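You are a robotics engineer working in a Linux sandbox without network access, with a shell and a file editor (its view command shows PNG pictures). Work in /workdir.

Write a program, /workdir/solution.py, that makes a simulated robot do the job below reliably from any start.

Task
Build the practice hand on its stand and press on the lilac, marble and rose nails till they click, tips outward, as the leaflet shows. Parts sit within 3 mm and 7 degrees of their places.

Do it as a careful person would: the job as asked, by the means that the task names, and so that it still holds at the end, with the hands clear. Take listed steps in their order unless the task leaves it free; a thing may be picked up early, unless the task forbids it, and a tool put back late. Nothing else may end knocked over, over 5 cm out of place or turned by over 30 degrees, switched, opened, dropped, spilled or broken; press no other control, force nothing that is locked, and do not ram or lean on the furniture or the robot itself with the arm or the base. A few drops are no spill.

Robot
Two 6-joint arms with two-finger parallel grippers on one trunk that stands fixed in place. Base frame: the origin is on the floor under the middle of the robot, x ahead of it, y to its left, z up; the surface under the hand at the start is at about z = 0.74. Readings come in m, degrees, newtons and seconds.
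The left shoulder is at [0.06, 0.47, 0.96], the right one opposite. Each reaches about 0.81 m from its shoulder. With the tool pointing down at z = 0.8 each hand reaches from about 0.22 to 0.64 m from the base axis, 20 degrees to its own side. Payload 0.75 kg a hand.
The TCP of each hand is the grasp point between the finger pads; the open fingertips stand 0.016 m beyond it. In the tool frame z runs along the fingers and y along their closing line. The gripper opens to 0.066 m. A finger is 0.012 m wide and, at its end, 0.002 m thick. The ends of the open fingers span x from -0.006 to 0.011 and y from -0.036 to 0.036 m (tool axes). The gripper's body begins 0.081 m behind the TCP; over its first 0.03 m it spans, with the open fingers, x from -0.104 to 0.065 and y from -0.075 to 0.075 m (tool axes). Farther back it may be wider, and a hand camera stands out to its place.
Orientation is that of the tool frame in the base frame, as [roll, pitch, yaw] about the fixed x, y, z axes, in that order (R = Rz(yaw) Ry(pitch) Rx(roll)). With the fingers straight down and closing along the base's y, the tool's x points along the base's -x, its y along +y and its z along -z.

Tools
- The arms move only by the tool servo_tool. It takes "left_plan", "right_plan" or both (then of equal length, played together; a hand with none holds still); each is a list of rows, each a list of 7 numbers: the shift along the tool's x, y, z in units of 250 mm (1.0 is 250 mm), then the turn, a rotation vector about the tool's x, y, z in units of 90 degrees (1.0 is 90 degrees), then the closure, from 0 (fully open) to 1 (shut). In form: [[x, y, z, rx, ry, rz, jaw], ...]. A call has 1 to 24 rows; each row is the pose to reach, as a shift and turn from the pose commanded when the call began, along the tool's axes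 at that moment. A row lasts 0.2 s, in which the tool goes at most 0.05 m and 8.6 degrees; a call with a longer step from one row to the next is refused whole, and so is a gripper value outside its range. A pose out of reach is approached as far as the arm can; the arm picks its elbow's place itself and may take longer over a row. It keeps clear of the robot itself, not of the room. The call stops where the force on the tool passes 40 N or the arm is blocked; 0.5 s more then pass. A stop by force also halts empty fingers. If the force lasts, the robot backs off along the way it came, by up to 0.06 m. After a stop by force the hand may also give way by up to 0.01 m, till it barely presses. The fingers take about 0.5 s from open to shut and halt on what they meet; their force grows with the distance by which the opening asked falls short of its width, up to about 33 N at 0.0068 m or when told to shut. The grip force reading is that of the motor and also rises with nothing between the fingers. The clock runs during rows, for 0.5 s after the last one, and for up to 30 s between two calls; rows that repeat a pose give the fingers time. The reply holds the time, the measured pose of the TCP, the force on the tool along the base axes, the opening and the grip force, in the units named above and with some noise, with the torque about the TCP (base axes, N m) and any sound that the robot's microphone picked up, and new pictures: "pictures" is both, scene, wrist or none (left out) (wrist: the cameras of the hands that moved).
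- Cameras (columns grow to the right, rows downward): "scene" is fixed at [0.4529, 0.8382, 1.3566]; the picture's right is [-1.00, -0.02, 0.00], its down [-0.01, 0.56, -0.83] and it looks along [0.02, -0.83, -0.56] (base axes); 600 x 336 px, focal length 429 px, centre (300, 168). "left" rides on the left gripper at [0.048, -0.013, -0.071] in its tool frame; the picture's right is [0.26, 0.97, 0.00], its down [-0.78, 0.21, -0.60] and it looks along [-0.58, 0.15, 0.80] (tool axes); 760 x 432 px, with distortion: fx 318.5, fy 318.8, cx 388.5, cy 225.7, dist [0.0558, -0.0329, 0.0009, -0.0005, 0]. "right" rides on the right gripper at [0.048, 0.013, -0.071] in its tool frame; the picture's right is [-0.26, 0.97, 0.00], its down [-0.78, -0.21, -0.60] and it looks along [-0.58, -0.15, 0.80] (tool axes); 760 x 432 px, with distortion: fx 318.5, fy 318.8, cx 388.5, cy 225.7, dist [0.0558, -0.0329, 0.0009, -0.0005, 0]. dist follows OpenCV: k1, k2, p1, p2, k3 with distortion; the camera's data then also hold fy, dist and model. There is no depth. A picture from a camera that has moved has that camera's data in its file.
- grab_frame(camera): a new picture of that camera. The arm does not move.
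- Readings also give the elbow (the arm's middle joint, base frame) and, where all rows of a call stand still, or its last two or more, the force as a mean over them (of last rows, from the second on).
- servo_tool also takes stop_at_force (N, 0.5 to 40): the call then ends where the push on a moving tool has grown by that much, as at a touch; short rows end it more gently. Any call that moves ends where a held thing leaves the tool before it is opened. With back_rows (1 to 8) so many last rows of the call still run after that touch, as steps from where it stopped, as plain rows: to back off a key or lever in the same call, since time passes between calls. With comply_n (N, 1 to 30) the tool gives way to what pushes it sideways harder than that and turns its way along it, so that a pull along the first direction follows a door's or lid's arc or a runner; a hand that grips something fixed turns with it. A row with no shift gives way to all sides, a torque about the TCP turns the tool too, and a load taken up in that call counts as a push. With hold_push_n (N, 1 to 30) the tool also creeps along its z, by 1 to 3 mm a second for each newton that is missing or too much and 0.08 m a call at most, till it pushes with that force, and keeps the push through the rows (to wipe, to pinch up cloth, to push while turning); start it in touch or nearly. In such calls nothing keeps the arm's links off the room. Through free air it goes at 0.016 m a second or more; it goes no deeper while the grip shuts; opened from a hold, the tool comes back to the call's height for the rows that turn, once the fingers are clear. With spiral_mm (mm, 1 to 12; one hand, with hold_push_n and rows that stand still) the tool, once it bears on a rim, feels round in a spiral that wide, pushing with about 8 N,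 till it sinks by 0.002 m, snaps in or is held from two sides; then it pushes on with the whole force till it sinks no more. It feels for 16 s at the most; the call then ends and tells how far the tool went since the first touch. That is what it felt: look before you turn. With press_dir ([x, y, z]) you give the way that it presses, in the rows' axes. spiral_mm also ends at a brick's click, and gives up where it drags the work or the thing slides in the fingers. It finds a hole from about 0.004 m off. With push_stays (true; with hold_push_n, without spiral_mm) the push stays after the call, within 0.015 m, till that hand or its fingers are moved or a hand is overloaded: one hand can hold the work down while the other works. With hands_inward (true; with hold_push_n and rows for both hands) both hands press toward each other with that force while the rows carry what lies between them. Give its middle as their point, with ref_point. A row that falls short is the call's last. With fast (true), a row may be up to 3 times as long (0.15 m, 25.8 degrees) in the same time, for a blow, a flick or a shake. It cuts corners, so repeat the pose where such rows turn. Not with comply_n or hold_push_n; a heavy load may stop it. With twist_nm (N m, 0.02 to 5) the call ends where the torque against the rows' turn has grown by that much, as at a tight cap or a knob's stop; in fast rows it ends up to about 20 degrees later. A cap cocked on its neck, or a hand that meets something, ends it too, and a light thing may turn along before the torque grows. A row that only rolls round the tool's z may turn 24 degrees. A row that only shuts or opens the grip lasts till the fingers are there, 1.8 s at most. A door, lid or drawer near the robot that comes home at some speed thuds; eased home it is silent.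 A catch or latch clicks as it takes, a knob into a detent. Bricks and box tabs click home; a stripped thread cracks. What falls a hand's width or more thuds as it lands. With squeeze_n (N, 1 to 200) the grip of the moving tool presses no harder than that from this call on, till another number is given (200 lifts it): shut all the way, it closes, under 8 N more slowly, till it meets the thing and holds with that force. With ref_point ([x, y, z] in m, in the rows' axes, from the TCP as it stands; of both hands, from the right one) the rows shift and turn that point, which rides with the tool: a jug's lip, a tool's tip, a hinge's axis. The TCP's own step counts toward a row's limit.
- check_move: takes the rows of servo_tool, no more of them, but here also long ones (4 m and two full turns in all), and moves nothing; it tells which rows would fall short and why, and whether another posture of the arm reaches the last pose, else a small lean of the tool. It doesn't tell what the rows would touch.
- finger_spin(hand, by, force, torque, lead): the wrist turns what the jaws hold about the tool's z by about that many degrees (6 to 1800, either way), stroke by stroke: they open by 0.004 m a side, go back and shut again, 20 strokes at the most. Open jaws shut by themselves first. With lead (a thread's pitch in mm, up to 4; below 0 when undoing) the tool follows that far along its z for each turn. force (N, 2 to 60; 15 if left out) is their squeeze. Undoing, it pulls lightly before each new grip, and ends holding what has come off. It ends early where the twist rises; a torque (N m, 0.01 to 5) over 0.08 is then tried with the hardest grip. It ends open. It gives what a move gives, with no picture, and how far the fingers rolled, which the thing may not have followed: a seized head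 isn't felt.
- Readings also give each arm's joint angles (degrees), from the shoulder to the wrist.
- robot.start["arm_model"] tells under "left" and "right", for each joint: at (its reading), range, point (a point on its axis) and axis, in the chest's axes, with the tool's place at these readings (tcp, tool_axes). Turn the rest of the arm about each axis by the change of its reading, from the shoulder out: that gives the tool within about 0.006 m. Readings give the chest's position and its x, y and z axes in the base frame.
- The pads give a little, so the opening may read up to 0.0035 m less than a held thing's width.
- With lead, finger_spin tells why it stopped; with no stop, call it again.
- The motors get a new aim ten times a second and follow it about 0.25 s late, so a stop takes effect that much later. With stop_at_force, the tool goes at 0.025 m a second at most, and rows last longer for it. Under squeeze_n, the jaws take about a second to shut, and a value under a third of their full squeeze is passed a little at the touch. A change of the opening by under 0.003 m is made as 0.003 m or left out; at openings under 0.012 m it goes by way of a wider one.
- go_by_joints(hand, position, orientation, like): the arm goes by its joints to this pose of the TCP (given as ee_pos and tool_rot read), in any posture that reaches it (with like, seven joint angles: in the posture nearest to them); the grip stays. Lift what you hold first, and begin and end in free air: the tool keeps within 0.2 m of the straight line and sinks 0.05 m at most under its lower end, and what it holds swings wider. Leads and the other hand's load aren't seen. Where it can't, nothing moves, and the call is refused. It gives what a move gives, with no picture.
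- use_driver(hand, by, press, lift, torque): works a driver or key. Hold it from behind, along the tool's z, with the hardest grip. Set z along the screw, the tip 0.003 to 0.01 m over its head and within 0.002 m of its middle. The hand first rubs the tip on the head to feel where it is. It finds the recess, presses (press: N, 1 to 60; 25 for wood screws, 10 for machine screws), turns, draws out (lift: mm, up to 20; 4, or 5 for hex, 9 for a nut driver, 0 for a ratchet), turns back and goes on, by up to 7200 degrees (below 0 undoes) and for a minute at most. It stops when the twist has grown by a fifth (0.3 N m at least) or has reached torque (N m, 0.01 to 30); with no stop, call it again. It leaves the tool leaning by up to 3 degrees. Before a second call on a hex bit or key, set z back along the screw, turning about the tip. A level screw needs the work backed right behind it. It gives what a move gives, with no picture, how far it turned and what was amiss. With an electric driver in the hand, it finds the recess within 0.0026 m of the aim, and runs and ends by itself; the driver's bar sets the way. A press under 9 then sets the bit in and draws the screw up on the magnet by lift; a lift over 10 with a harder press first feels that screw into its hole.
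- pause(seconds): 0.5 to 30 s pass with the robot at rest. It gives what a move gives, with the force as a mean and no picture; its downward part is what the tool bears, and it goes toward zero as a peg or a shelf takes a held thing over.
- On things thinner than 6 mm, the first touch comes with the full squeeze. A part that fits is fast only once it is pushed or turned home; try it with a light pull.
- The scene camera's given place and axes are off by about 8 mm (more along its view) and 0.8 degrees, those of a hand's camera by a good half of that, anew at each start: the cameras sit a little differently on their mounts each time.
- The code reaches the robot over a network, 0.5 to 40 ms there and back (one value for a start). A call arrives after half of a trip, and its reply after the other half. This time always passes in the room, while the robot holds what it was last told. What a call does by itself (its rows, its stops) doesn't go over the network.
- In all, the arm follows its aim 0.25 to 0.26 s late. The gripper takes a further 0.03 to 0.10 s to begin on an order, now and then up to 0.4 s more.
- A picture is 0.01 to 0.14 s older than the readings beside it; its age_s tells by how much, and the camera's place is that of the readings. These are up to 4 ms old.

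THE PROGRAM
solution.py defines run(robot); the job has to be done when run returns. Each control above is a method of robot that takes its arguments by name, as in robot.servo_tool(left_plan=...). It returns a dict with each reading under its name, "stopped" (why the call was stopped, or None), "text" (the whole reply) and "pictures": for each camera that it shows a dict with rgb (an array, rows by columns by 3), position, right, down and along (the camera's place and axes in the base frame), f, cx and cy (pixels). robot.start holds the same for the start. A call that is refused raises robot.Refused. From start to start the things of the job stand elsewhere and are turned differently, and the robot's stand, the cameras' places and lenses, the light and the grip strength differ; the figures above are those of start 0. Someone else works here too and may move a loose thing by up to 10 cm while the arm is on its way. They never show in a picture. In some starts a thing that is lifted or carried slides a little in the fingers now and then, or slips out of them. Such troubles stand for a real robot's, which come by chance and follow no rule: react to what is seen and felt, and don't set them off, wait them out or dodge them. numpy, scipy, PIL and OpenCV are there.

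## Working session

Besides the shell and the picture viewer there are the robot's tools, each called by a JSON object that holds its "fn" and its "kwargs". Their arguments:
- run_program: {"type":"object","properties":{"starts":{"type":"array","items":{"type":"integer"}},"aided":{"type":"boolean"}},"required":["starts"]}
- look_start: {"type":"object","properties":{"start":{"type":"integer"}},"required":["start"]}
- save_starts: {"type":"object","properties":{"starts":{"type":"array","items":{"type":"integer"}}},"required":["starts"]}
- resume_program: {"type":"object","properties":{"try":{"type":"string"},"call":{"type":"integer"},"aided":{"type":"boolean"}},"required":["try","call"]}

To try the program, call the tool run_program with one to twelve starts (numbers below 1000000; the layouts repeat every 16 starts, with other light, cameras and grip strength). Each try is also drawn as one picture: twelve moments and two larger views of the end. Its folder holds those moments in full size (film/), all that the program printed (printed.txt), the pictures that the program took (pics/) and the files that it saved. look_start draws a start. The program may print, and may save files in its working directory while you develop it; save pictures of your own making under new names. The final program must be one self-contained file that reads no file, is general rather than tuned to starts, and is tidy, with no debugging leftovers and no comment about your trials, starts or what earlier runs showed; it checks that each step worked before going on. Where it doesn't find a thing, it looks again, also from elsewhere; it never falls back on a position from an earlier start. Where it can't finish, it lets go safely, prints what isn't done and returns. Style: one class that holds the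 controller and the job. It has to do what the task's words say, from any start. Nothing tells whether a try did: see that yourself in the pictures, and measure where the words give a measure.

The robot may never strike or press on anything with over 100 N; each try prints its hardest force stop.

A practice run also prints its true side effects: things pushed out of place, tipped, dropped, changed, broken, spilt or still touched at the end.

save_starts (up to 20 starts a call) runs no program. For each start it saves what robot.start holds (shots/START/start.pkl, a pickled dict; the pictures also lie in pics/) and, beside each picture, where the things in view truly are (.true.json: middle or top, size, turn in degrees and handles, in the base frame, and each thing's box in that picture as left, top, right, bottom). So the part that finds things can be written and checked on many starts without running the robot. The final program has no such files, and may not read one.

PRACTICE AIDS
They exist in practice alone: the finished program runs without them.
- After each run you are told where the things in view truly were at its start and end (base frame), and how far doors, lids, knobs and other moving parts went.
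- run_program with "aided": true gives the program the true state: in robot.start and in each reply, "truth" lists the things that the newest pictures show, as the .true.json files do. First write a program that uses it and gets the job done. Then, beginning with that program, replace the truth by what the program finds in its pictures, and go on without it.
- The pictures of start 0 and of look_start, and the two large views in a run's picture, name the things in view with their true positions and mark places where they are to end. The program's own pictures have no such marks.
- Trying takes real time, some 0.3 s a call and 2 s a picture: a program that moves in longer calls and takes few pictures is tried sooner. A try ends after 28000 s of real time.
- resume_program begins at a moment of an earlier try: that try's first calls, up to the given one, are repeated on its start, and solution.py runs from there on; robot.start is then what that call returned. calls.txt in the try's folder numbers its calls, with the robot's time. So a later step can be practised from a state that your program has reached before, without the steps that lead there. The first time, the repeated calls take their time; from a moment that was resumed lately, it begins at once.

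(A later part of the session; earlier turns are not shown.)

View /workdir/v/a.png

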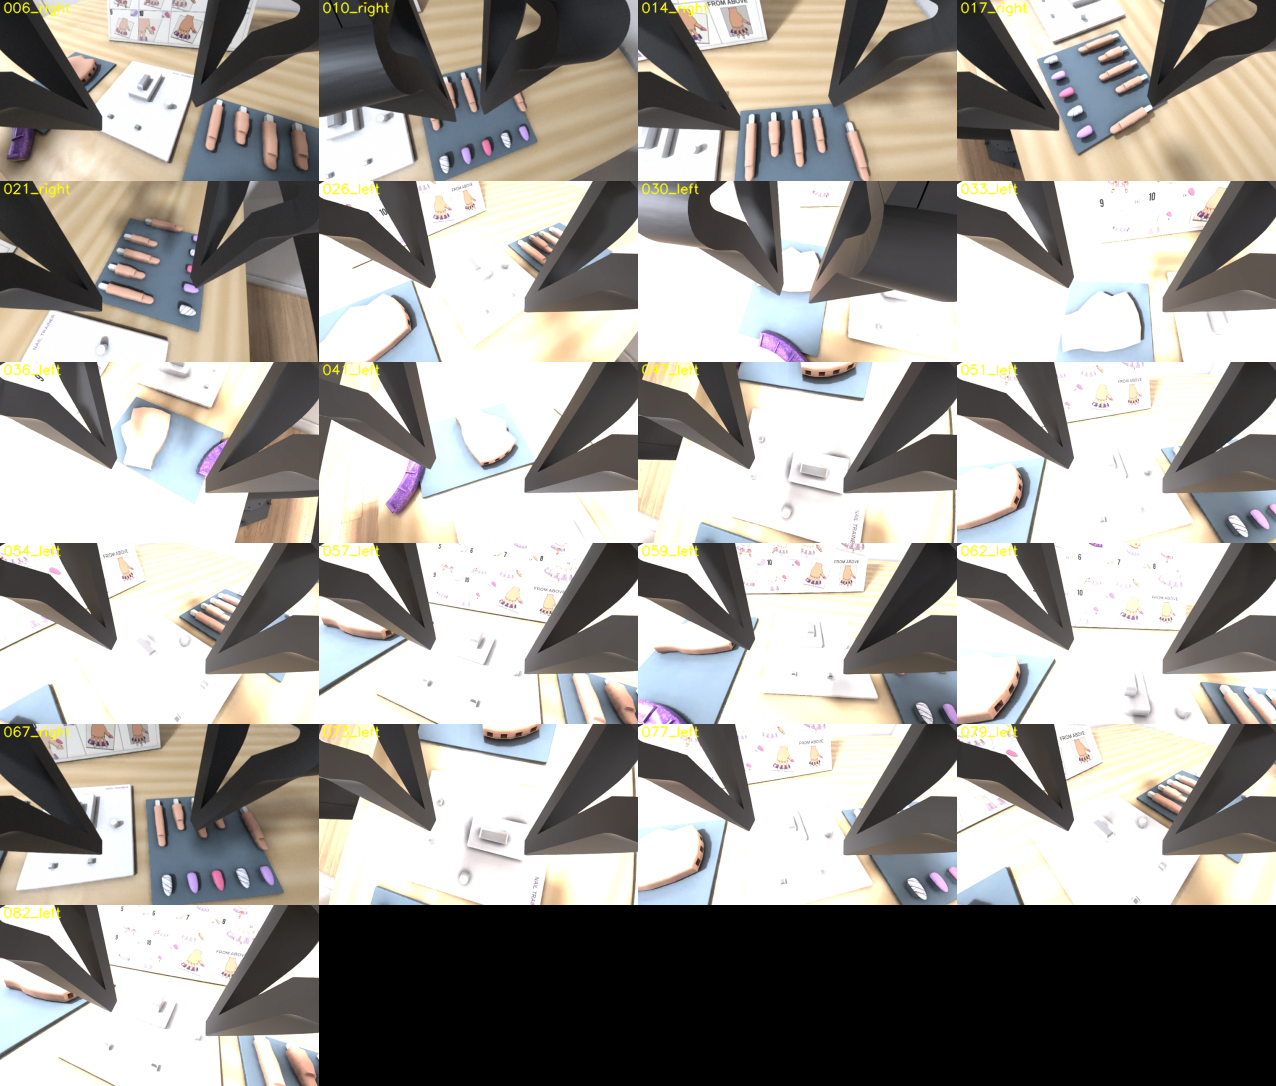

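```bash
cd /workdir && cat src/f_plan.py; sed -n 1,135p src/g_handle.py; grep -n "glare" src/*.py; grep -n "Bag(name" -A4 src/*.py
```

```text
    # ------------------------------------------------------------ planning

    def other(self, arm):
        return self.left if arm is self.right else self.right

    def room(self, points, obstacles):
        """Least distance (mm) of points from the obstacles."""
        least = 0.1
        for body, T in obstacles:
            near = points[norm(points - apply(T, body.centre), axis=1) < body.radius + 0.02]
            if len(near):
                least = min(least, distance_to(body, apply(inv(T), near)))
        return least / MM

    def jaw_room(self, tool, width, obstacles):
        """The room for jaws so wide, which may come down on a board."""
        jaws = apply(tool, jaw_points(width))
        return self.room(jaws, [(body, T) for body, T in obstacles if BOARD not in body.tones or body.centre[2] > jaws[:, 2].min()])

    def obstacles(self, but=None):
        """Body and pose of all known things, but for one and what is on it."""
        ignored = [but, *self.family(but)] if but else []
        return self.fixtures + [(POST_WITH_NAIL if self.on_post(thing) else thing.kind.body, self.where(thing))
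                                for thing in self.known() if not any(thing is one for one in ignored)]

    def stretch(self, arm, wrists):
        """How awkward places of the wrist are to reach."""
        reach = norm(wrists - arm.points[1], axis=-1)
        return np.where((reach > REACH) | (reach < 0.2), np.inf, (np.maximum(reach - 0.54, 0) / 0.02) ** 2)

    def strain(self, arm, tool, width, obstacles, own=(), depth=0):
        """How awkward a tool pose is, with jaws so wide and a command so deep; infinite if out of reach or blocked."""
        stretch = self.stretch(arm, apply(tool, WRIST))
        if np.isinf(stretch):
            return np.inf
        housing, jaw_room = apply(tool, HOUSING), self.jaw_room(tool, width, obstacles)
        housing_room = min(self.room(housing, [*obstacles, *own]), (housing[:, 2].min() - TABLE) / MM - 4)
        q = self.joints_for(arm, tool) if housing_room > 2 and jaw_room > -1.5 else None
        platform_room = -1 if q is None else (apply(above(self.chain(arm, q)[0], -depth), HOUSING)[:, ::2] - PLATFORM).max(1).min() / MM
        if platform_room < 0:
            return np.inf
        into_leaflet = housing[:, 0] - max(0.55 if self.leaflet is None else self.leaflet[0], tool[0, 3] + 0.02) - 0.4 * (housing[:, 2] - TABLE)
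        margins = np.minimum(q - arm.limits[:, 0], arm.limits[:, 1] - q) / DEG
        lacks = np.r_[(20 - housing_room) / 6, 2 - jaw_room, (16 - platform_room) / 6, into_leaflet.max() / 0.01,
                      (20 - margins) / 10, (30 - q[4] / DEG) / 10]
        return stretch + np.sum(np.maximum(lacks, 0) ** 2)

    def least_opening(self, thing, grip):
        return ASKEW_OPENING if grip.askew else min(thing.kind.width + 6, 66)

    def strains(self, thing, grips, T):
        """The strain for each arm and grip on a thing at a pose."""
        obstacles, own = self.obstacles(thing), [(thing.kind.body, T)]
        return np.array([[self.strain(arm, T @ grip.T, self.least_opening(thing, grip), obstacles, own) for grip in grips] for arm in self.arms])

    def cheapest(self, costs, grips):
        k, g = np.unravel_index(costs.argmin(), costs.shape)
        return Bag(cost=costs[k, g], arm=self.arms[k], grip=grips[g], hold=grips[g].T, put=None, then=None)

    def seat_of(self, step):
        """Where a part belongs, also before what it goes on is there."""
        return (self.where(step.on.thing) if step.on.done else self.seat_of(step.on)) @ step.seat

    def fitting_costs(self, step, thing):
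        """For each arm and grip, how awkward it is to fit the part with it."""
        seat, grips = self.seat_of(step), thing.kind.grips
        costs = np.array([np.inf if grip.askew else grip.cost + grip.crowding for grip in grips]) + self.strains(thing, grips, seat)
        wrists = np.array([apply(seat @ shift(*step.fit.way[0]) @ grip.T, WRIST) for grip in grips])
        return np.where([np.isinf(self.stretch(arm, wrists)) for arm in self.arms], np.inf, costs)

    def work_room(self, thing, tools, width):
        """Least distance (mm) of jaws so wide from the other parts on the stand, a touch on which could lever the palm off."""
        parts = [part for part in self.family(self.stand) if part is not thing and self.stand.T is not None]
        return self.room(np.vstack([apply(tool, jaw_points(width)) for tool in tools]), [(part.kind.body, self.where(part)) for part in parts])

    def hazard(self, thing, tool, width):
        """What it costs that the jaws pass the work on their way down to a part that lies lower."""
        if apply(tool, TIP[:3, 3])[2] > TABLE + 0.027:
            return 0
        room = self.work_room(thing, [above(tool, mm) for mm in (0, 8, 16, 28)], width)
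        return np.inf if room < (3 if thing.kind.group == 'nail' else -1.5) else (max(8 - room, 0) / 1.5) ** 2

    def taking_costs(self, thing, grips, side=np.eye(4)):
        """For each arm and grip, how awkward it is to take a thing with it; grips that this step has used before cost more."""
        T, uses = self.where(thing) @ side, [[self.used[arm.name, id(grip)] for grip in grips] for arm in self.arms]
        hazards = [self.hazard(thing, T @ grip.T, self.least_opening(thing, grip)) for grip in grips]
        return self.strains(thing, grips, T) + hazards + 3 * np.array(uses)

    def plan(self, step, thing):
        """The arm and grip to take a part with; put is where the tool sets it down if that grip cannot fit it."""
        T, grips, give = self.where(thing), thing.kind.grips, self.fitting_costs(step, thing)
        again = give + (thing.kind.group == 'nail') * slant_costs(grips)
        if thing.kind.group in END_GRIPS and T[2, 2] < 0.6:
            return self.plan_turnover(thing, give)
        if thing.kind.group == 'nail' and T[2, 2] < 0:
            return self.plan_flip(thing, again)
        take = self.taking_costs(thing, grips) + self.lies_flat(thing) * slant_costs(grips)
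        best = self.cheapest(take + give, grips)
        if self.engaged(step, thing):
            best.hold = shift(z=2 * (thing.kind.group == 'nail')) @ best.hold
        elif best.cost > RELAY_COST + 3:
            best = min(best, self.plan_relay(thing, (grips, take + [grip.cost for grip in grips]), (grips, again)), key=COST)
        return best

    def plan_turnover(self, thing, give):
        """For a part that has rolled over: one hand takes it by its end and offers it to the other in the air."""
        T, grips, ends = self.where(thing), thing.kind.grips, END_GRIPS[thing.kind.group]
        side = turned(thing.kind.body, spin('y', -90 * round(np.arctan2(-T[2, 0], T[2, 2]) / (90 * DEG))))
        take = self.taking_costs(thing, ends, side) + [end.cost for end in ends]
        give = np.minimum(give, 2 * RELAY_COST) + [np.inf if grip.askew else grip.cost for grip in grips]
        firsts, seconds = np.array([side @ end.T @ TIP for end in ends]), np.array([grip.T @ TIP for grip in grips])
        angles = np.arccos(np.clip(firsts[:, :3, 2] @ seconds[:, :3, 2].T, -1, 1)) / DEG
        apart = (cdist(firsts[:, :3, 3], seconds[:, :3, 3]) > 0.023) & (np.abs(angles - 110) < 55)
        bounds = take[:, :, None] + give[::-1, None] + np.where(apart, ((angles - 90) / 12) ** 2, np.inf)
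        best = Bag(cost=np.inf)
        for k, i, j in zip(*np.unravel_index(np.argsort(bounds, None)[:600], bounds.shape)):
            if bounds[k, i, j] >= best.cost - 1:
                break
            arm, taker, hold = self.arms[k], self.arms[1 - k], side @ ends[i].T
            for air in self.meeting_poses(arm, firsts[i], seconds[j]):
                cost = bounds[k, i, j]
                for mm, width in (0, thing.kind.width + 6), (38, 66):
                    if cost < best.cost:
                        cost += self.strain(taker, air @ shift(z=mm) @ grips[j].T, width, [(OTHER_HAND, air @ hold)])
                if cost < best.cost:
                    cost += self.strain(arm, air @ hold, thing.kind.width, [])
                if cost < best.cost:
                    best = Bag(cost=cost, arm=arm, grip=ends[i], hold=hold, put=None, air=air,
                               then=Bag(arm=taker, grip=grips[j], hold=grips[j].T))
        return best

    def meeting_poses(self, arm, first, second):
        """Poses of a part at which this arm's fingertips and the other's, given in its frame, come to it from their own sides."""
        a, b = first[:3, 2], second[:3, 2]
        y, z = (b - a) * arm.side / norm(b - a), -(a + b) / norm(a + b)
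        between = inv(pose((first + second)[:3, 3] / 2, np.c_[np.cross(y, z), y, z]))
        return [pose((x, y, 0.89)) @ spin('z', yaw) @ between for x, y, yaw in product((0.32, 0.39), (-0.05, 0.05), (0, 30, -30))]

    def plan_flip(self, thing, give):
        """For a nail on its back: flips it over if it can well be taken for that, or else moves it to where it can."""
        grips, take = thing.kind.grips, self.taking_costs(thing, [FLIP_TAKE], ON_ITS_BACK)
        for margin in (0.03, 0.015) if take.min() < 15 else ():
            plan = self.plan_relay(thing, (FLIP_ENDS, take + [end.cost for end in FLIP_ENDS]), (grips, give), margin)
            if np.isfinite(plan.cost):
                plan.grip = FLIP_TAKE
                break
        else:
            take = self.taking_costs(thing, grips, ON_ITS_BACK) + [grip.cost for grip in grips] + slant_costs(grips) / 4
            plan = self.plan_relay(thing, (grips, take), ([FLIP_TAKE], np.zeros((2, 1))), 0.02)
        if np.isfinite(plan.cost):
            plan.hold = ON_ITS_BACK @ plan.grip.T
        return plan

    def free_places(self, thing, margin):
        """Poses at which a part would lie on a flat spot with so much empty room around it."""
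        grid, body = 0.004, thing.kind.body
        xs, ys = np.arange(self.table_edge + 0.012, self.leaflet[0], grid), np.arange(-0.3, 0.4, grid)
        floor = np.stack(np.broadcast_arrays(xs[:, None], ys, TABLE), -1)
        eye = np.array([0.4, 0, 20.0])
        others = [(own, inv(pose(eye)) @ T) for own, T in self.obstacles(thing)]
        heights = np.maximum((1 - first_met(others, floor.reshape(-1, 3) - eye)[0]) * (eye[2] - TABLE), 0).reshape(floor.shape[:2])
        heights = np.pad(heights, 1, constant_values=1)
        low, high = body.points.min(0) - margin, body.points.max(0) + margin
        footprint = box(np.linspace(low[0], high[0], 12), np.linspace(low[1], high[1], 16), (0,))
        places = []
        for x, y, yaw in product(xs[::4], ys[::6], range(0, 360, 30)):
            T = pose((x, y, TABLE)) @ spin('z', yaw) @ pose(-body.centre * (1, 1, 0))
            cells = np.clip(np.round((apply(T, footprint)[:, :2] - (xs[0], ys[0])) / grid).astype(int) + 1, 0, np.array(heights.shape) - 1)
            under = heights[cells[:, 0], cells[:, 1]]
            if under.max() < 0.012 and np.ptp(under) < 0.0015:
                places.append(above(T, (under.max() - body.points[:, 2].min()) / MM))
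        return np.array(places).reshape(-1, 4, 4)

    def plan_relay(self, thing, first, second, margin=0.012):
        """Finds a place to set a part down with one of the first grips and take it with one of the second.

        Each comes as the grips and their costs for either arm.
        """
        places, obstacles, width = self.free_places(thing, margin), self.obstacles(thing), min(thing.kind.width + 10, 66)
        legs = []
        for grips, costs in first, second:
            wrists = np.einsum('pij,gj->pgi', places[:, :3, :3], [apply(grip.T, WRIST) for grip in grips]) + places[:, None, :3, 3]
            rough = np.stack([self.stretch(arm, wrists) for arm in self.arms], 1) + costs
            legs.append((rough.reshape(len(places), costs.size), costs, grips))
        best = Bag(cost=np.inf)
        detour = 3 * norm(places[:, :3, 3] - self.where(thing)[:3, 3], axis=1)
        bounds = RELAY_COST + detour + sum(rough.min(1) for rough, _, _ in legs)
        for p in np.argsort(bounds)[:300]:
            if bounds[p] >= best.cost - 1:
                break
            choices = []
            for rough, costs, grips in legs:
                options = [np.unravel_index(i, costs.shape) for i in np.argsort(rough[p])[:4]]
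                choices.append(min((costs[k, g] + self.strain(self.arms[k], places[p] @ grips[g].T, width, obstacles)
                                    + self.hazard(thing, places[p] @ grips[g].T, width), k, g) for k, g in options))
            cost, k, g = choices[0]
            cost += choices[1][0] + detour[p] + RELAY_COST
            if cost < best.cost:
                grip = first[0][g]
                best = Bag(cost=cost, arm=self.arms[k], grip=grip, hold=grip.T, put=places[p] @ grip.T, then=None)
        return best

    def plan_push(self, thing):
        """The arm, the pose of its shut jaws behind a part, and the slide that best pushes the part into the open."""
        obstacles, middle = self.obstacles(thing), self.middle(thing)
        points, options = apply(self.where(thing), thing.kind.body.points), []
        for way in range(0, 360, 30):
            ahead = spin('z', way)[:3, 0] * MM
            blocked = -min(0, *(self.room(points + mm * ahead + (0, 0, 2 * MM), obstacles) for mm in (8, 16, 30)))
            overhead = min(self.room(points + 30 * ahead + (0, 0, mm * MM), obstacles) for mm in (15, 30, 45))
            rear = np.r_[middle[:2], points[:, 2].min() + MM] + ahead * ((points - middle) @ ahead).min() / MM ** 2
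            if middle[0] + 40 * ahead[0] < self.table_edge + 0.025:
                continue
            for gap, flip, roll, lean in product((5, 1, -2), (90, -90), (0, 20, 35), (0, 20, -20, 40, -40)):
                turn = spin('z', way) @ spin('y', roll) @ spin('z', flip) @ spin('y', lean) @ DOWN
                tool = pose(rear - gap * ahead - turn[:3, :3] @ lowest_corner(turn), turn[:3, :3])
                cost = 4 * blocked + max(15 - overhead, 0) + 5 - gap + roll / 10 + abs(lean) / 10
                options += [Bag(cost=cost, arm=arm, tool=tool, slide=(30 + gap) * ahead) for arm in self.arms]
        best = Bag(cost=np.inf)
        for option in sorted(options, key=COST):
            for T in option.tool, option.tool @ shift(z=-25), pose(option.slide / 2) @ option.tool, pose(option.slide) @ option.tool:
                if option.cost < best.cost:
                    option.cost += self.strain(option.arm, T, 0, obstacles) / 2 + (max(8 - self.work_room(thing, [T], 0), 0) / 2) ** 2
            best = min(best, option, key=COST)
        return best

    def plan_hold(self, arm, finger, busy):
        """A pose in which shut jaws hold the palm down near a finger, clear of the other hand at its poses."""
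        palm = self.steps['palm'].thing
        T, obstacles = self.where(palm), self.obstacles(palm) + self.family_shapes(palm) + [(OTHER_HAND, tool) for tool in busy]
        costs = [hold.cost + norm((hold.T @ TIP - finger.T)[:2, 3]) / 0.015 for hold in PALM_HOLDS]
< truncated lines 232-239 >
... < best.cost:
                    tool = above(T @ PALM_HOLDS[k].T, mm)
                    cost = max(cost, costs[k] + self.strain(arm, tool, 0, obstacles, [(PALM.body, T)], PRESS_DEPTH))
            if cost < best.cost:
                best = Bag(cost=cost, T=PALM_HOLDS[k].T)
        return best

    def plan_press(self, nail):
        """The arm and the turn of its tool to press a nail with, and where the other hand holds the palm."""
        T, options = self.where(nail), []
        for arm, press in product(self.arms, NAIL_PRESSES):
            tool = self.pressing_pose(nail, T @ press.T)
            change = norm(to_twist(inv(self.tool(arm)) @ tool) / spread(200, 30))
            cost = press.cost + min(change, 2) + 3 * self.used[arm.name, id(press)]
            options.append(Bag(cost=cost + self.strain(arm, tool, 0, self.obstacles(nail.parent), depth=PRESS_DEPTH), arm=arm, press=press, tool=tool))
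        best = Bag(cost=np.inf)
        for option in sorted(options, key=COST)[:20]:
            if option.cost + 6 < best.cost:
                option.hold = self.plan_hold(self.other(option.arm), nail.parent, [above(option.tool, mm) for mm in (0, 20)])
                option.cost += option.hold.cost
                best = min(best, option, key=COST)
        return best

    def pressing_pose(self, nail, turn):
        """The pose, turned like this, in which shut jaws touch a nail's top."""
        return pose(apply(self.where(nail), NAIL_TOP) - turn[:3, :3] @ lowest_corner(turn), turn[:3, :3])

    def family_shapes(self, thing):
        return [(member.kind.body, self.where(member)) for member in self.family(thing)]

    def best_stand_shift(self):
        """How far to pull the stand so that the arms reach the work on it, the palm's seat with the arm that can fetch the palm."""
        T, obstacles, palm = self.where(self.stand), self.obstacles(self.stand), self.steps['palm']
        take = self.taking_costs(self.find(PALM)[0], PALM.grips)
        take = np.minimum(take, np.minimum(take.min(1, keepdims=True), RELAY_COST) + RELAY_COST)
        jobs = [(step, step.kind.grips, take * 2 if step is palm else 0) for step in self.work() if not step.done]
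        jobs += [(palm, PALM_HOLDS, np.array(barred)) for barred in ([[0], [np.inf]], [[np.inf], [0]])]
        jobs = [(np.array([apply(self.seat_of(step) @ grip.T, WRIST) for grip in grips]),
                 np.array([np.inf if grip.askew else grip.cost for grip in grips]) + extra) for step, grips, extra in jobs]
        plates = [apply(T, box(np.linspace(-1, 1, 19) * (90 - inset), np.linspace(-1, 1, 21) * (100 - inset), (3,)) * MM) for inset in (0, 10, 20)]

        def cost(move):
            effort = sum(min(60, np.min([self.stretch(arm, wrists + move) for arm in self.arms] + costs)) for wrists, costs in jobs)
            overlaps = [move.any() and any(self.room(plate + move * share, obstacles) < 0 for share in (0.3, 0.6, 1)) for plate in plates]
            strip = ((plates[0] + move)[:, 0].min() - self.table_edge) / MM
            return effort + np.dot(overlaps, (7, 15, 200)) + max(0, -strip) + np.clip(80 - strip, 0, 40) / 2 + (3 + norm(move) / 0.012) * move.any()

        return min((np.array([x, y, 0]) * MM for x in range(0, -181, -15) for y in (0, 10, -10, 20, -20, 35, -35, 50, -50)), key=cost)

    def vantage(self, arm, target, distance, yaw):
        """A pose from which the camera looks down at the target, at about this heading, or None."""
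        best = np.inf, None
        for turn, pitch in product((0, 25, -25, 50, -50), (-20, -5, 10, 25)):
            T = self.aim_camera(arm, spin('z', yaw + turn) @ spin('y', -pitch) @ DOWN, target, distance)
            cost = (turn / 40) ** 2 + ((pitch + 15) / 25) ** 2
            if cost < best[0]:
                best = min(best, (cost + self.strain(arm, T, 66, []), T), key=lambda option: option[0])
        return best[1]

    def low_vantages(self, thing):
        """Up to three arms and poses, each on another side, from which a camera sees a thing closely and from low down."""
        options, chosen = [], []
        for arm, yaw, lean in product(self.arms, range(0, 360, 30), (42, 30, 18)):
            T = self.aim_camera(arm, spin('z', yaw) @ spin('y', -lean) @ DOWN, self.middle(thing), 0.12)
            T = above(T, max(0, TABLE + 0.025 - apply(T, jaw_points(66))[:, 2].min()) / MM)
            options.append(Bag(cost=self.strain(arm, T, 66, self.obstacles()) + (42 - lean) / 3, arm=arm, tool=T, yaw=yaw))
        for option in sorted(options, key=COST):
            if option.cost < (15 if chosen else np.inf) and all(np.cos((option.yaw - other.yaw) * DEG) < 0.6 for other in chosen):
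                chosen.append(option)
        return chosen[:3]

    def aim_camera(self, arm, turn, target, distance):
        """The pose with this turn from which the camera shows the target clear of the jaws."""
        sight = np.array([-0.42, 0.1 * arm.side, 0.9])
        return pose(target - turn[:3, :3] @ (sight / norm(sight) * distance + arm.mount[:3, 3]), turn[:3, :3])
    # ------------------------------------------------------------ handling

    def travel(self, arm, goal):
        """Takes the hand and its load to a pose, no higher over the things on the way than is safe."""
        start, ends = self.tool(arm), (arm.q, self.joints_for(arm, goal))
        if ends[1] is None:
            raise Setback('out of reach')
        points = np.vstack([HOUSING, jaw_points(arm.width)[::3]])
        if arm.load:
            points = np.vstack([points, apply(arm.load.T, arm.load.kind.body.points)])
        obstacles = self.obstacles(arm.load)
        way = [start] + [self.true_chain(arm, q)[0] for q in self.straight(arm, *ends, 12)]
        lowest = np.array([apply(T, points)[:, 2].min() for T in way])
        for height in TABLE + np.arange(40, 130, 10) * MM:
            raised = [above(T, max(height - low, 0) / MM) for T, low in zip(way, lowest)]
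            if all(self.room(apply(T, points), obstacles) > 20 for T in raised):
                break
        path = [arm.q]
        for T in [*raised[:-1:3], raised[-1], goal]:
            q = self.joints_for(arm, T, path[-1])
            if q is not None and np.abs(q - path[-1]).max() > 0.05 * DEG:
                path += self.straight(arm, path[-1], q, 30)
        self.drive(arm, path[1:] + [ends[1]])

    def rise(self, arm, mm):
        """Lifts the hand straight up, or draws it back if it cannot reach that."""
        T = self.tool(arm)
        for goal in above(T, mm), above(T, mm / 2) @ shift(z=-mm / 2), T @ shift(z=-mm):
            if self.joints_for(arm, goal, arm.q) is not None:
                return self.move(arm, goal, 8)

    def park(self, arm):
        goal = pose((0.31, 0.36 * arm.side, 0.95)) @ DOWN
        if norm(self.tool(arm)[:3, 3] - goal[:3, 3]) > 0.05:
            self.travel(arm, goal)

    def inspect(self, target, distance, yaw=0, arm=None):
        """Looks down at a place, with the given arm or the nearer one."""
        nearer = self.left if target[1] > 0 else self.right
        for arm in [arm] if arm else (nearer, self.other(nearer)):
            goal = self.vantage(arm, np.array([*target[:2], TABLE + 0.01]), distance, -arm.side * yaw)
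            if goal is not None:
                self.park(self.other(arm))
                if not arm.load:
                    self.set_jaws(arm, 66)
                self.travel(arm, goal)
                return self.look(arm)

    def examine(self, thing):
        """Finds out whether a stray nail or cradle bar has come to lie on its back."""
        is_nail = thing.kind.group == 'nail'
        shows_underside = shows_nail_underside if is_nail else shows_cradle_underside
        upside_down = False
        for yaw in (0, 70, -50):
            view = self.inspect(self.middle(thing), 0.17 if is_nail else 0.2, yaw)
            if thing.T is None:
                return
            if view and thing.seen:
                upside_down |= shows_underside(view, inv(self.trace_camera(view.arm)[0]) @ self.where(thing))
        if upside_down != (thing.T[2, 2] < 0):
            self.declare(thing, thing.T @ (ON_ITS_BACK if is_nail else turned(thing.kind.body, DOWN)), thing.kind.doubt / 2)
        if is_nail and thing.T[2, 3] < TABLE + 0.03:
            self.examine_from_aside(thing, 0.15 if upside_down else -0.04)
        if thing.T is not None:
            thing.last = None

    def examine_from_aside(self, nail, odds):
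        """Seen from low down, a nail's outline tells how high it lies and adds to the odds that it lies on its back."""
        play = spread((2, 2, 1.5), (1, 1, 4))
        for spot in self.low_vantages(nail):
            self.park(self.other(spot.arm))
            self.set_jaws(spot.arm, 66)
            self.travel(spot.arm, spot.tool)
            view, T = self.snap(spot.arm), nail.T
            flat = pose([*T[:2, 3], TABLE]) @ spin('z', np.arctan2(-T[0, 1], T[1, 1]) / DEG)
            upright, inverted = (max((self.try_pose(view, nail, nail.kind, above(side, height), play) for height in range(-2, 23, 4)),
                                     key=lambda trial: trial.score * (self.room(trial.middle[None], self.obstacles(nail)) > 0.5))
                                 for side in (flat, flat @ ON_ITS_BACK))
            if max(upright.score, inverted.score) > 0.5:
                odds += np.clip(inverted.score - upright.score, -0.15, 0.15)
                self.declare(nail, (inverted if odds > 0 else upright).T, play)
                self.observe(view)
                if abs(odds) > 0.08 or nail.T is None:
                    return

    def identify(self, finger):
        """Tells which of the loose fingers this is by its length and girth, which only close looks from above show."""
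        loose = [thing for thing in self.things if thing.kind.group == 'finger' and thing.parent is None]
        kinds, scores = {thing.kind.name: thing.kind for thing in loose}, Counter()
        for yaw in (0, 70, -50) if len(kinds) > 1 else ():
            view = self.inspect(self.middle(finger), 0.2, yaw)
            if finger.T is None:
                return
            if view and finger.shown > 0.85:
                scores.update({name: max(map(SCORE, self.try_variants(view, finger, kind))) for name, kind in kinds.items()})
                (_, best), (_, second) = scores.most_common(2)
                if best > second + 0.08:
                    break
        kind = kinds[scores.most_common(1)[0][0]] if scores else finger.kind
        if kind is not finger.kind:
            rival = min((thing for thing in loose if thing.kind is kind), key=self.trust_in)
            for thing, new in (rival, finger.kind), (finger, kind):
                if thing.T is not None:
                    self.declare(thing, thing.T @ pose(thing.kind.body.centre - new.body.centre), new.doubt / 2)
                thing.kind, thing.trust = new, 0
        finger.trust = 1

    def opening(self, tool, thing):
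        """The widest that the jaws should open around a thing without touching its neighbours."""
        widths = np.minimum(thing.kind.width + np.array([9, 6] if self.lies_flat(thing) else [14, 11, 8, 6]), 66)
        return next((width for width in widths if self.jaw_room(tool, width, self.obstacles(thing)) > 1.5), widths[-1])

    def confirm(self, thing, expected):
        """Makes sure that the last look showed a thing about where it was expected."""
        if thing.T is not None and not thing.seen and thing.shown > 0.25:
            self.lose(thing)
        if thing.T is None or np.any(np.abs(to_twist(inv(expected) @ self.where(thing))) > spread(9, 12)):
            raise Setback(f'the {thing.kind.name} is not where it was')
        if thing.parent is None and thing is not self.stand:
            self.rest(thing)

    def reach_for(self, thing, plan, aloft):
        """Brings the open jaws around a thing, looking at it twice on the way."""
        arm, expected = plan.arm, self.where(thing)
        up = expected[:3, 2] if aloft else np.array([0, 0, 1])

        def over(mm):
            return pose(up * mm * MM) @ self.where(thing) @ plan.hold

        self.set_jaws(arm, 66)
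        hover = self.aim_camera(arm, over(0), self.middle(thing), 0.155 + thing.kind.body.radius / 3)
        self.travel(arm, hover if np.isfinite(self.strain(arm, hover, 66, [])) else over(50))
        self.loosen(thing, spread((2, 2, 0.5), (1, 1, 3)))
        view = self.look(arm)
        if thing.T is not None and thing.parent is None and thing is not self.stand and thing.shown > 0.8:
src/b2_pictures.py:49:    glare = np.clip((rgb[..., 0] - 246) / 6, 0, 1)
src/b2_pictures.py:53:        SKIN: np.maximum(skin, 0.45 * glare * expit((-0.1 - v) / 0.02)),
src/b2_pictures.py:59:        WOOD: np.maximum(np.abs(u - 0.19) < 0.07, glare) * (np.abs(v + 0.235) < 0.11) * (light > 4.3),
src/b2_pictures.py:64:    return Bag(rgb=rgb, maps=maps, grades=grades, glare=glare,
src/b2_pictures.py:128:            (inside, outside), glare = sides(view.maps[tone], rows), sides(view.glare, rows)
src/b2_pictures.py:131:                unclear[rows] = np.maximum(inside, glare[0]) * np.maximum(glare[0], glare[1] * outside / 0.45).clip(0, 1)
src/b2_pictures.py:235:    layers = [(tone, share, ((sample(np.maximum(view.maps[tone], glaring * view.glare), pixels) - 0.5) * free).astype(np.float32))
src/e_see.py:253:        for glaring in {False, kind is PALM and view.glare.mean() > 0.01}:
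src/b3_kinds.py:10:    return Bag(name=name, body=body, tones=tones, grid=grid, yaw_step=yaw_step, likeness=likeness, lies=lies, doubt=doubt,
src/b3_kinds.py-11-               variants=[turned(body, turn) for turn in variants], **more)
src/b3_kinds.py-12-
src/b3_kinds.py-13-
src/b3_kinds.py-14-def finger_kind(name, length, half_width, half_height):
--
src/c_head.py:39:        self.steps = {'stand': Bag(name='stand', thing=self.stand, on=None, done=True, failures=0)}
src/c_head.py-40-        for name, kind, on, seat in STEPS:
src/c_head.py:41:            self.steps[name] = Bag(name=name, kind=kind, on=self.steps[on], seat=seat, fit=FITS[kind.group],
src/c_head.py-42-                                   thing=None, done=False, failures=0)
src/c_head.py-43-        self.table_edge = self.leaflet = None
src/c_head.py-44-        self.fixtures = []
src/c_head.py-45-        self.clicks = 0
--
src/d_arm.py:11:        return Bag(name=name, side=side, at=np.array(model['at'])[JOINTS] * DEG,
src/d_arm.py-12-                   limits=np.array(model['range'])[JOINTS] * DEG, points=np.array(model['point'])[JOINTS] + chest,
src/d_arm.py-13-                   axes=axes / norm(axes, axis=1)[:, None], tool=pose(model['tcp'] + chest, tool),
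src/d_arm.py-14-                   mount=pose((0.0483, -0.0126 * side, -0.0708), camera), errors=np.zeros(len(ARM_SPREAD)),
src/d_arm.py-15-                   q=None, aim=None, jaw=0.0, push=0, load=None, tint=None)
```

```bash
cd /workdir && cat > gl.py <<'E'
import glob,cv2,numpy as np,os,re
seen={}
for d in sorted(glob.glob('runs/*_start*'))[::-1]:
    s=int(d.split('start')[1])
    if s in seen or int(os.path.basename(d)[:3])<70: continue
    r=[]
    for side in('left','right'):
        fs=sorted(glob.glob(d+'/pics/0[0-4]?_%s.png'%side))[1:6]
        if len(fs)<4: break
        r.append(np.mean([(cv2.imread(f,cv2.IMREAD_REDUCED_COLOR_4).min(2)>=250).mean() for f in fs]))
    if len(r)==2: seen[s]=(r,d)
print(len(seen))
for s,(r,d) in sorted(seen.items(),key=lambda kv:-max(kv[1][0]))[:14]: print(d,np.round(r,3))
E
timeout 60 python gl.py
```

```text
57
runs/105_start262 [0.471 0.077]
runs/095_start185 [0.    0.061]
runs/096_start198 [0.    0.044]
runs/097_start208 [0.006 0.036]
runs/096_start206 [0.    0.036]
runs/104_start240 [0.    0.025]
runs/097_start211 [0.001 0.025]
runs/096_start201 [0.    0.022]
runs/105_start258 [0.   0.02]
runs/095_start187 [0.002 0.017]
runs/097_start213 [0.017 0.013]
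runs/105_start268 [0.014 0.006]
runs/104_start233 [0.   0.01]
runs/104_start235 [0.   0.01]
```

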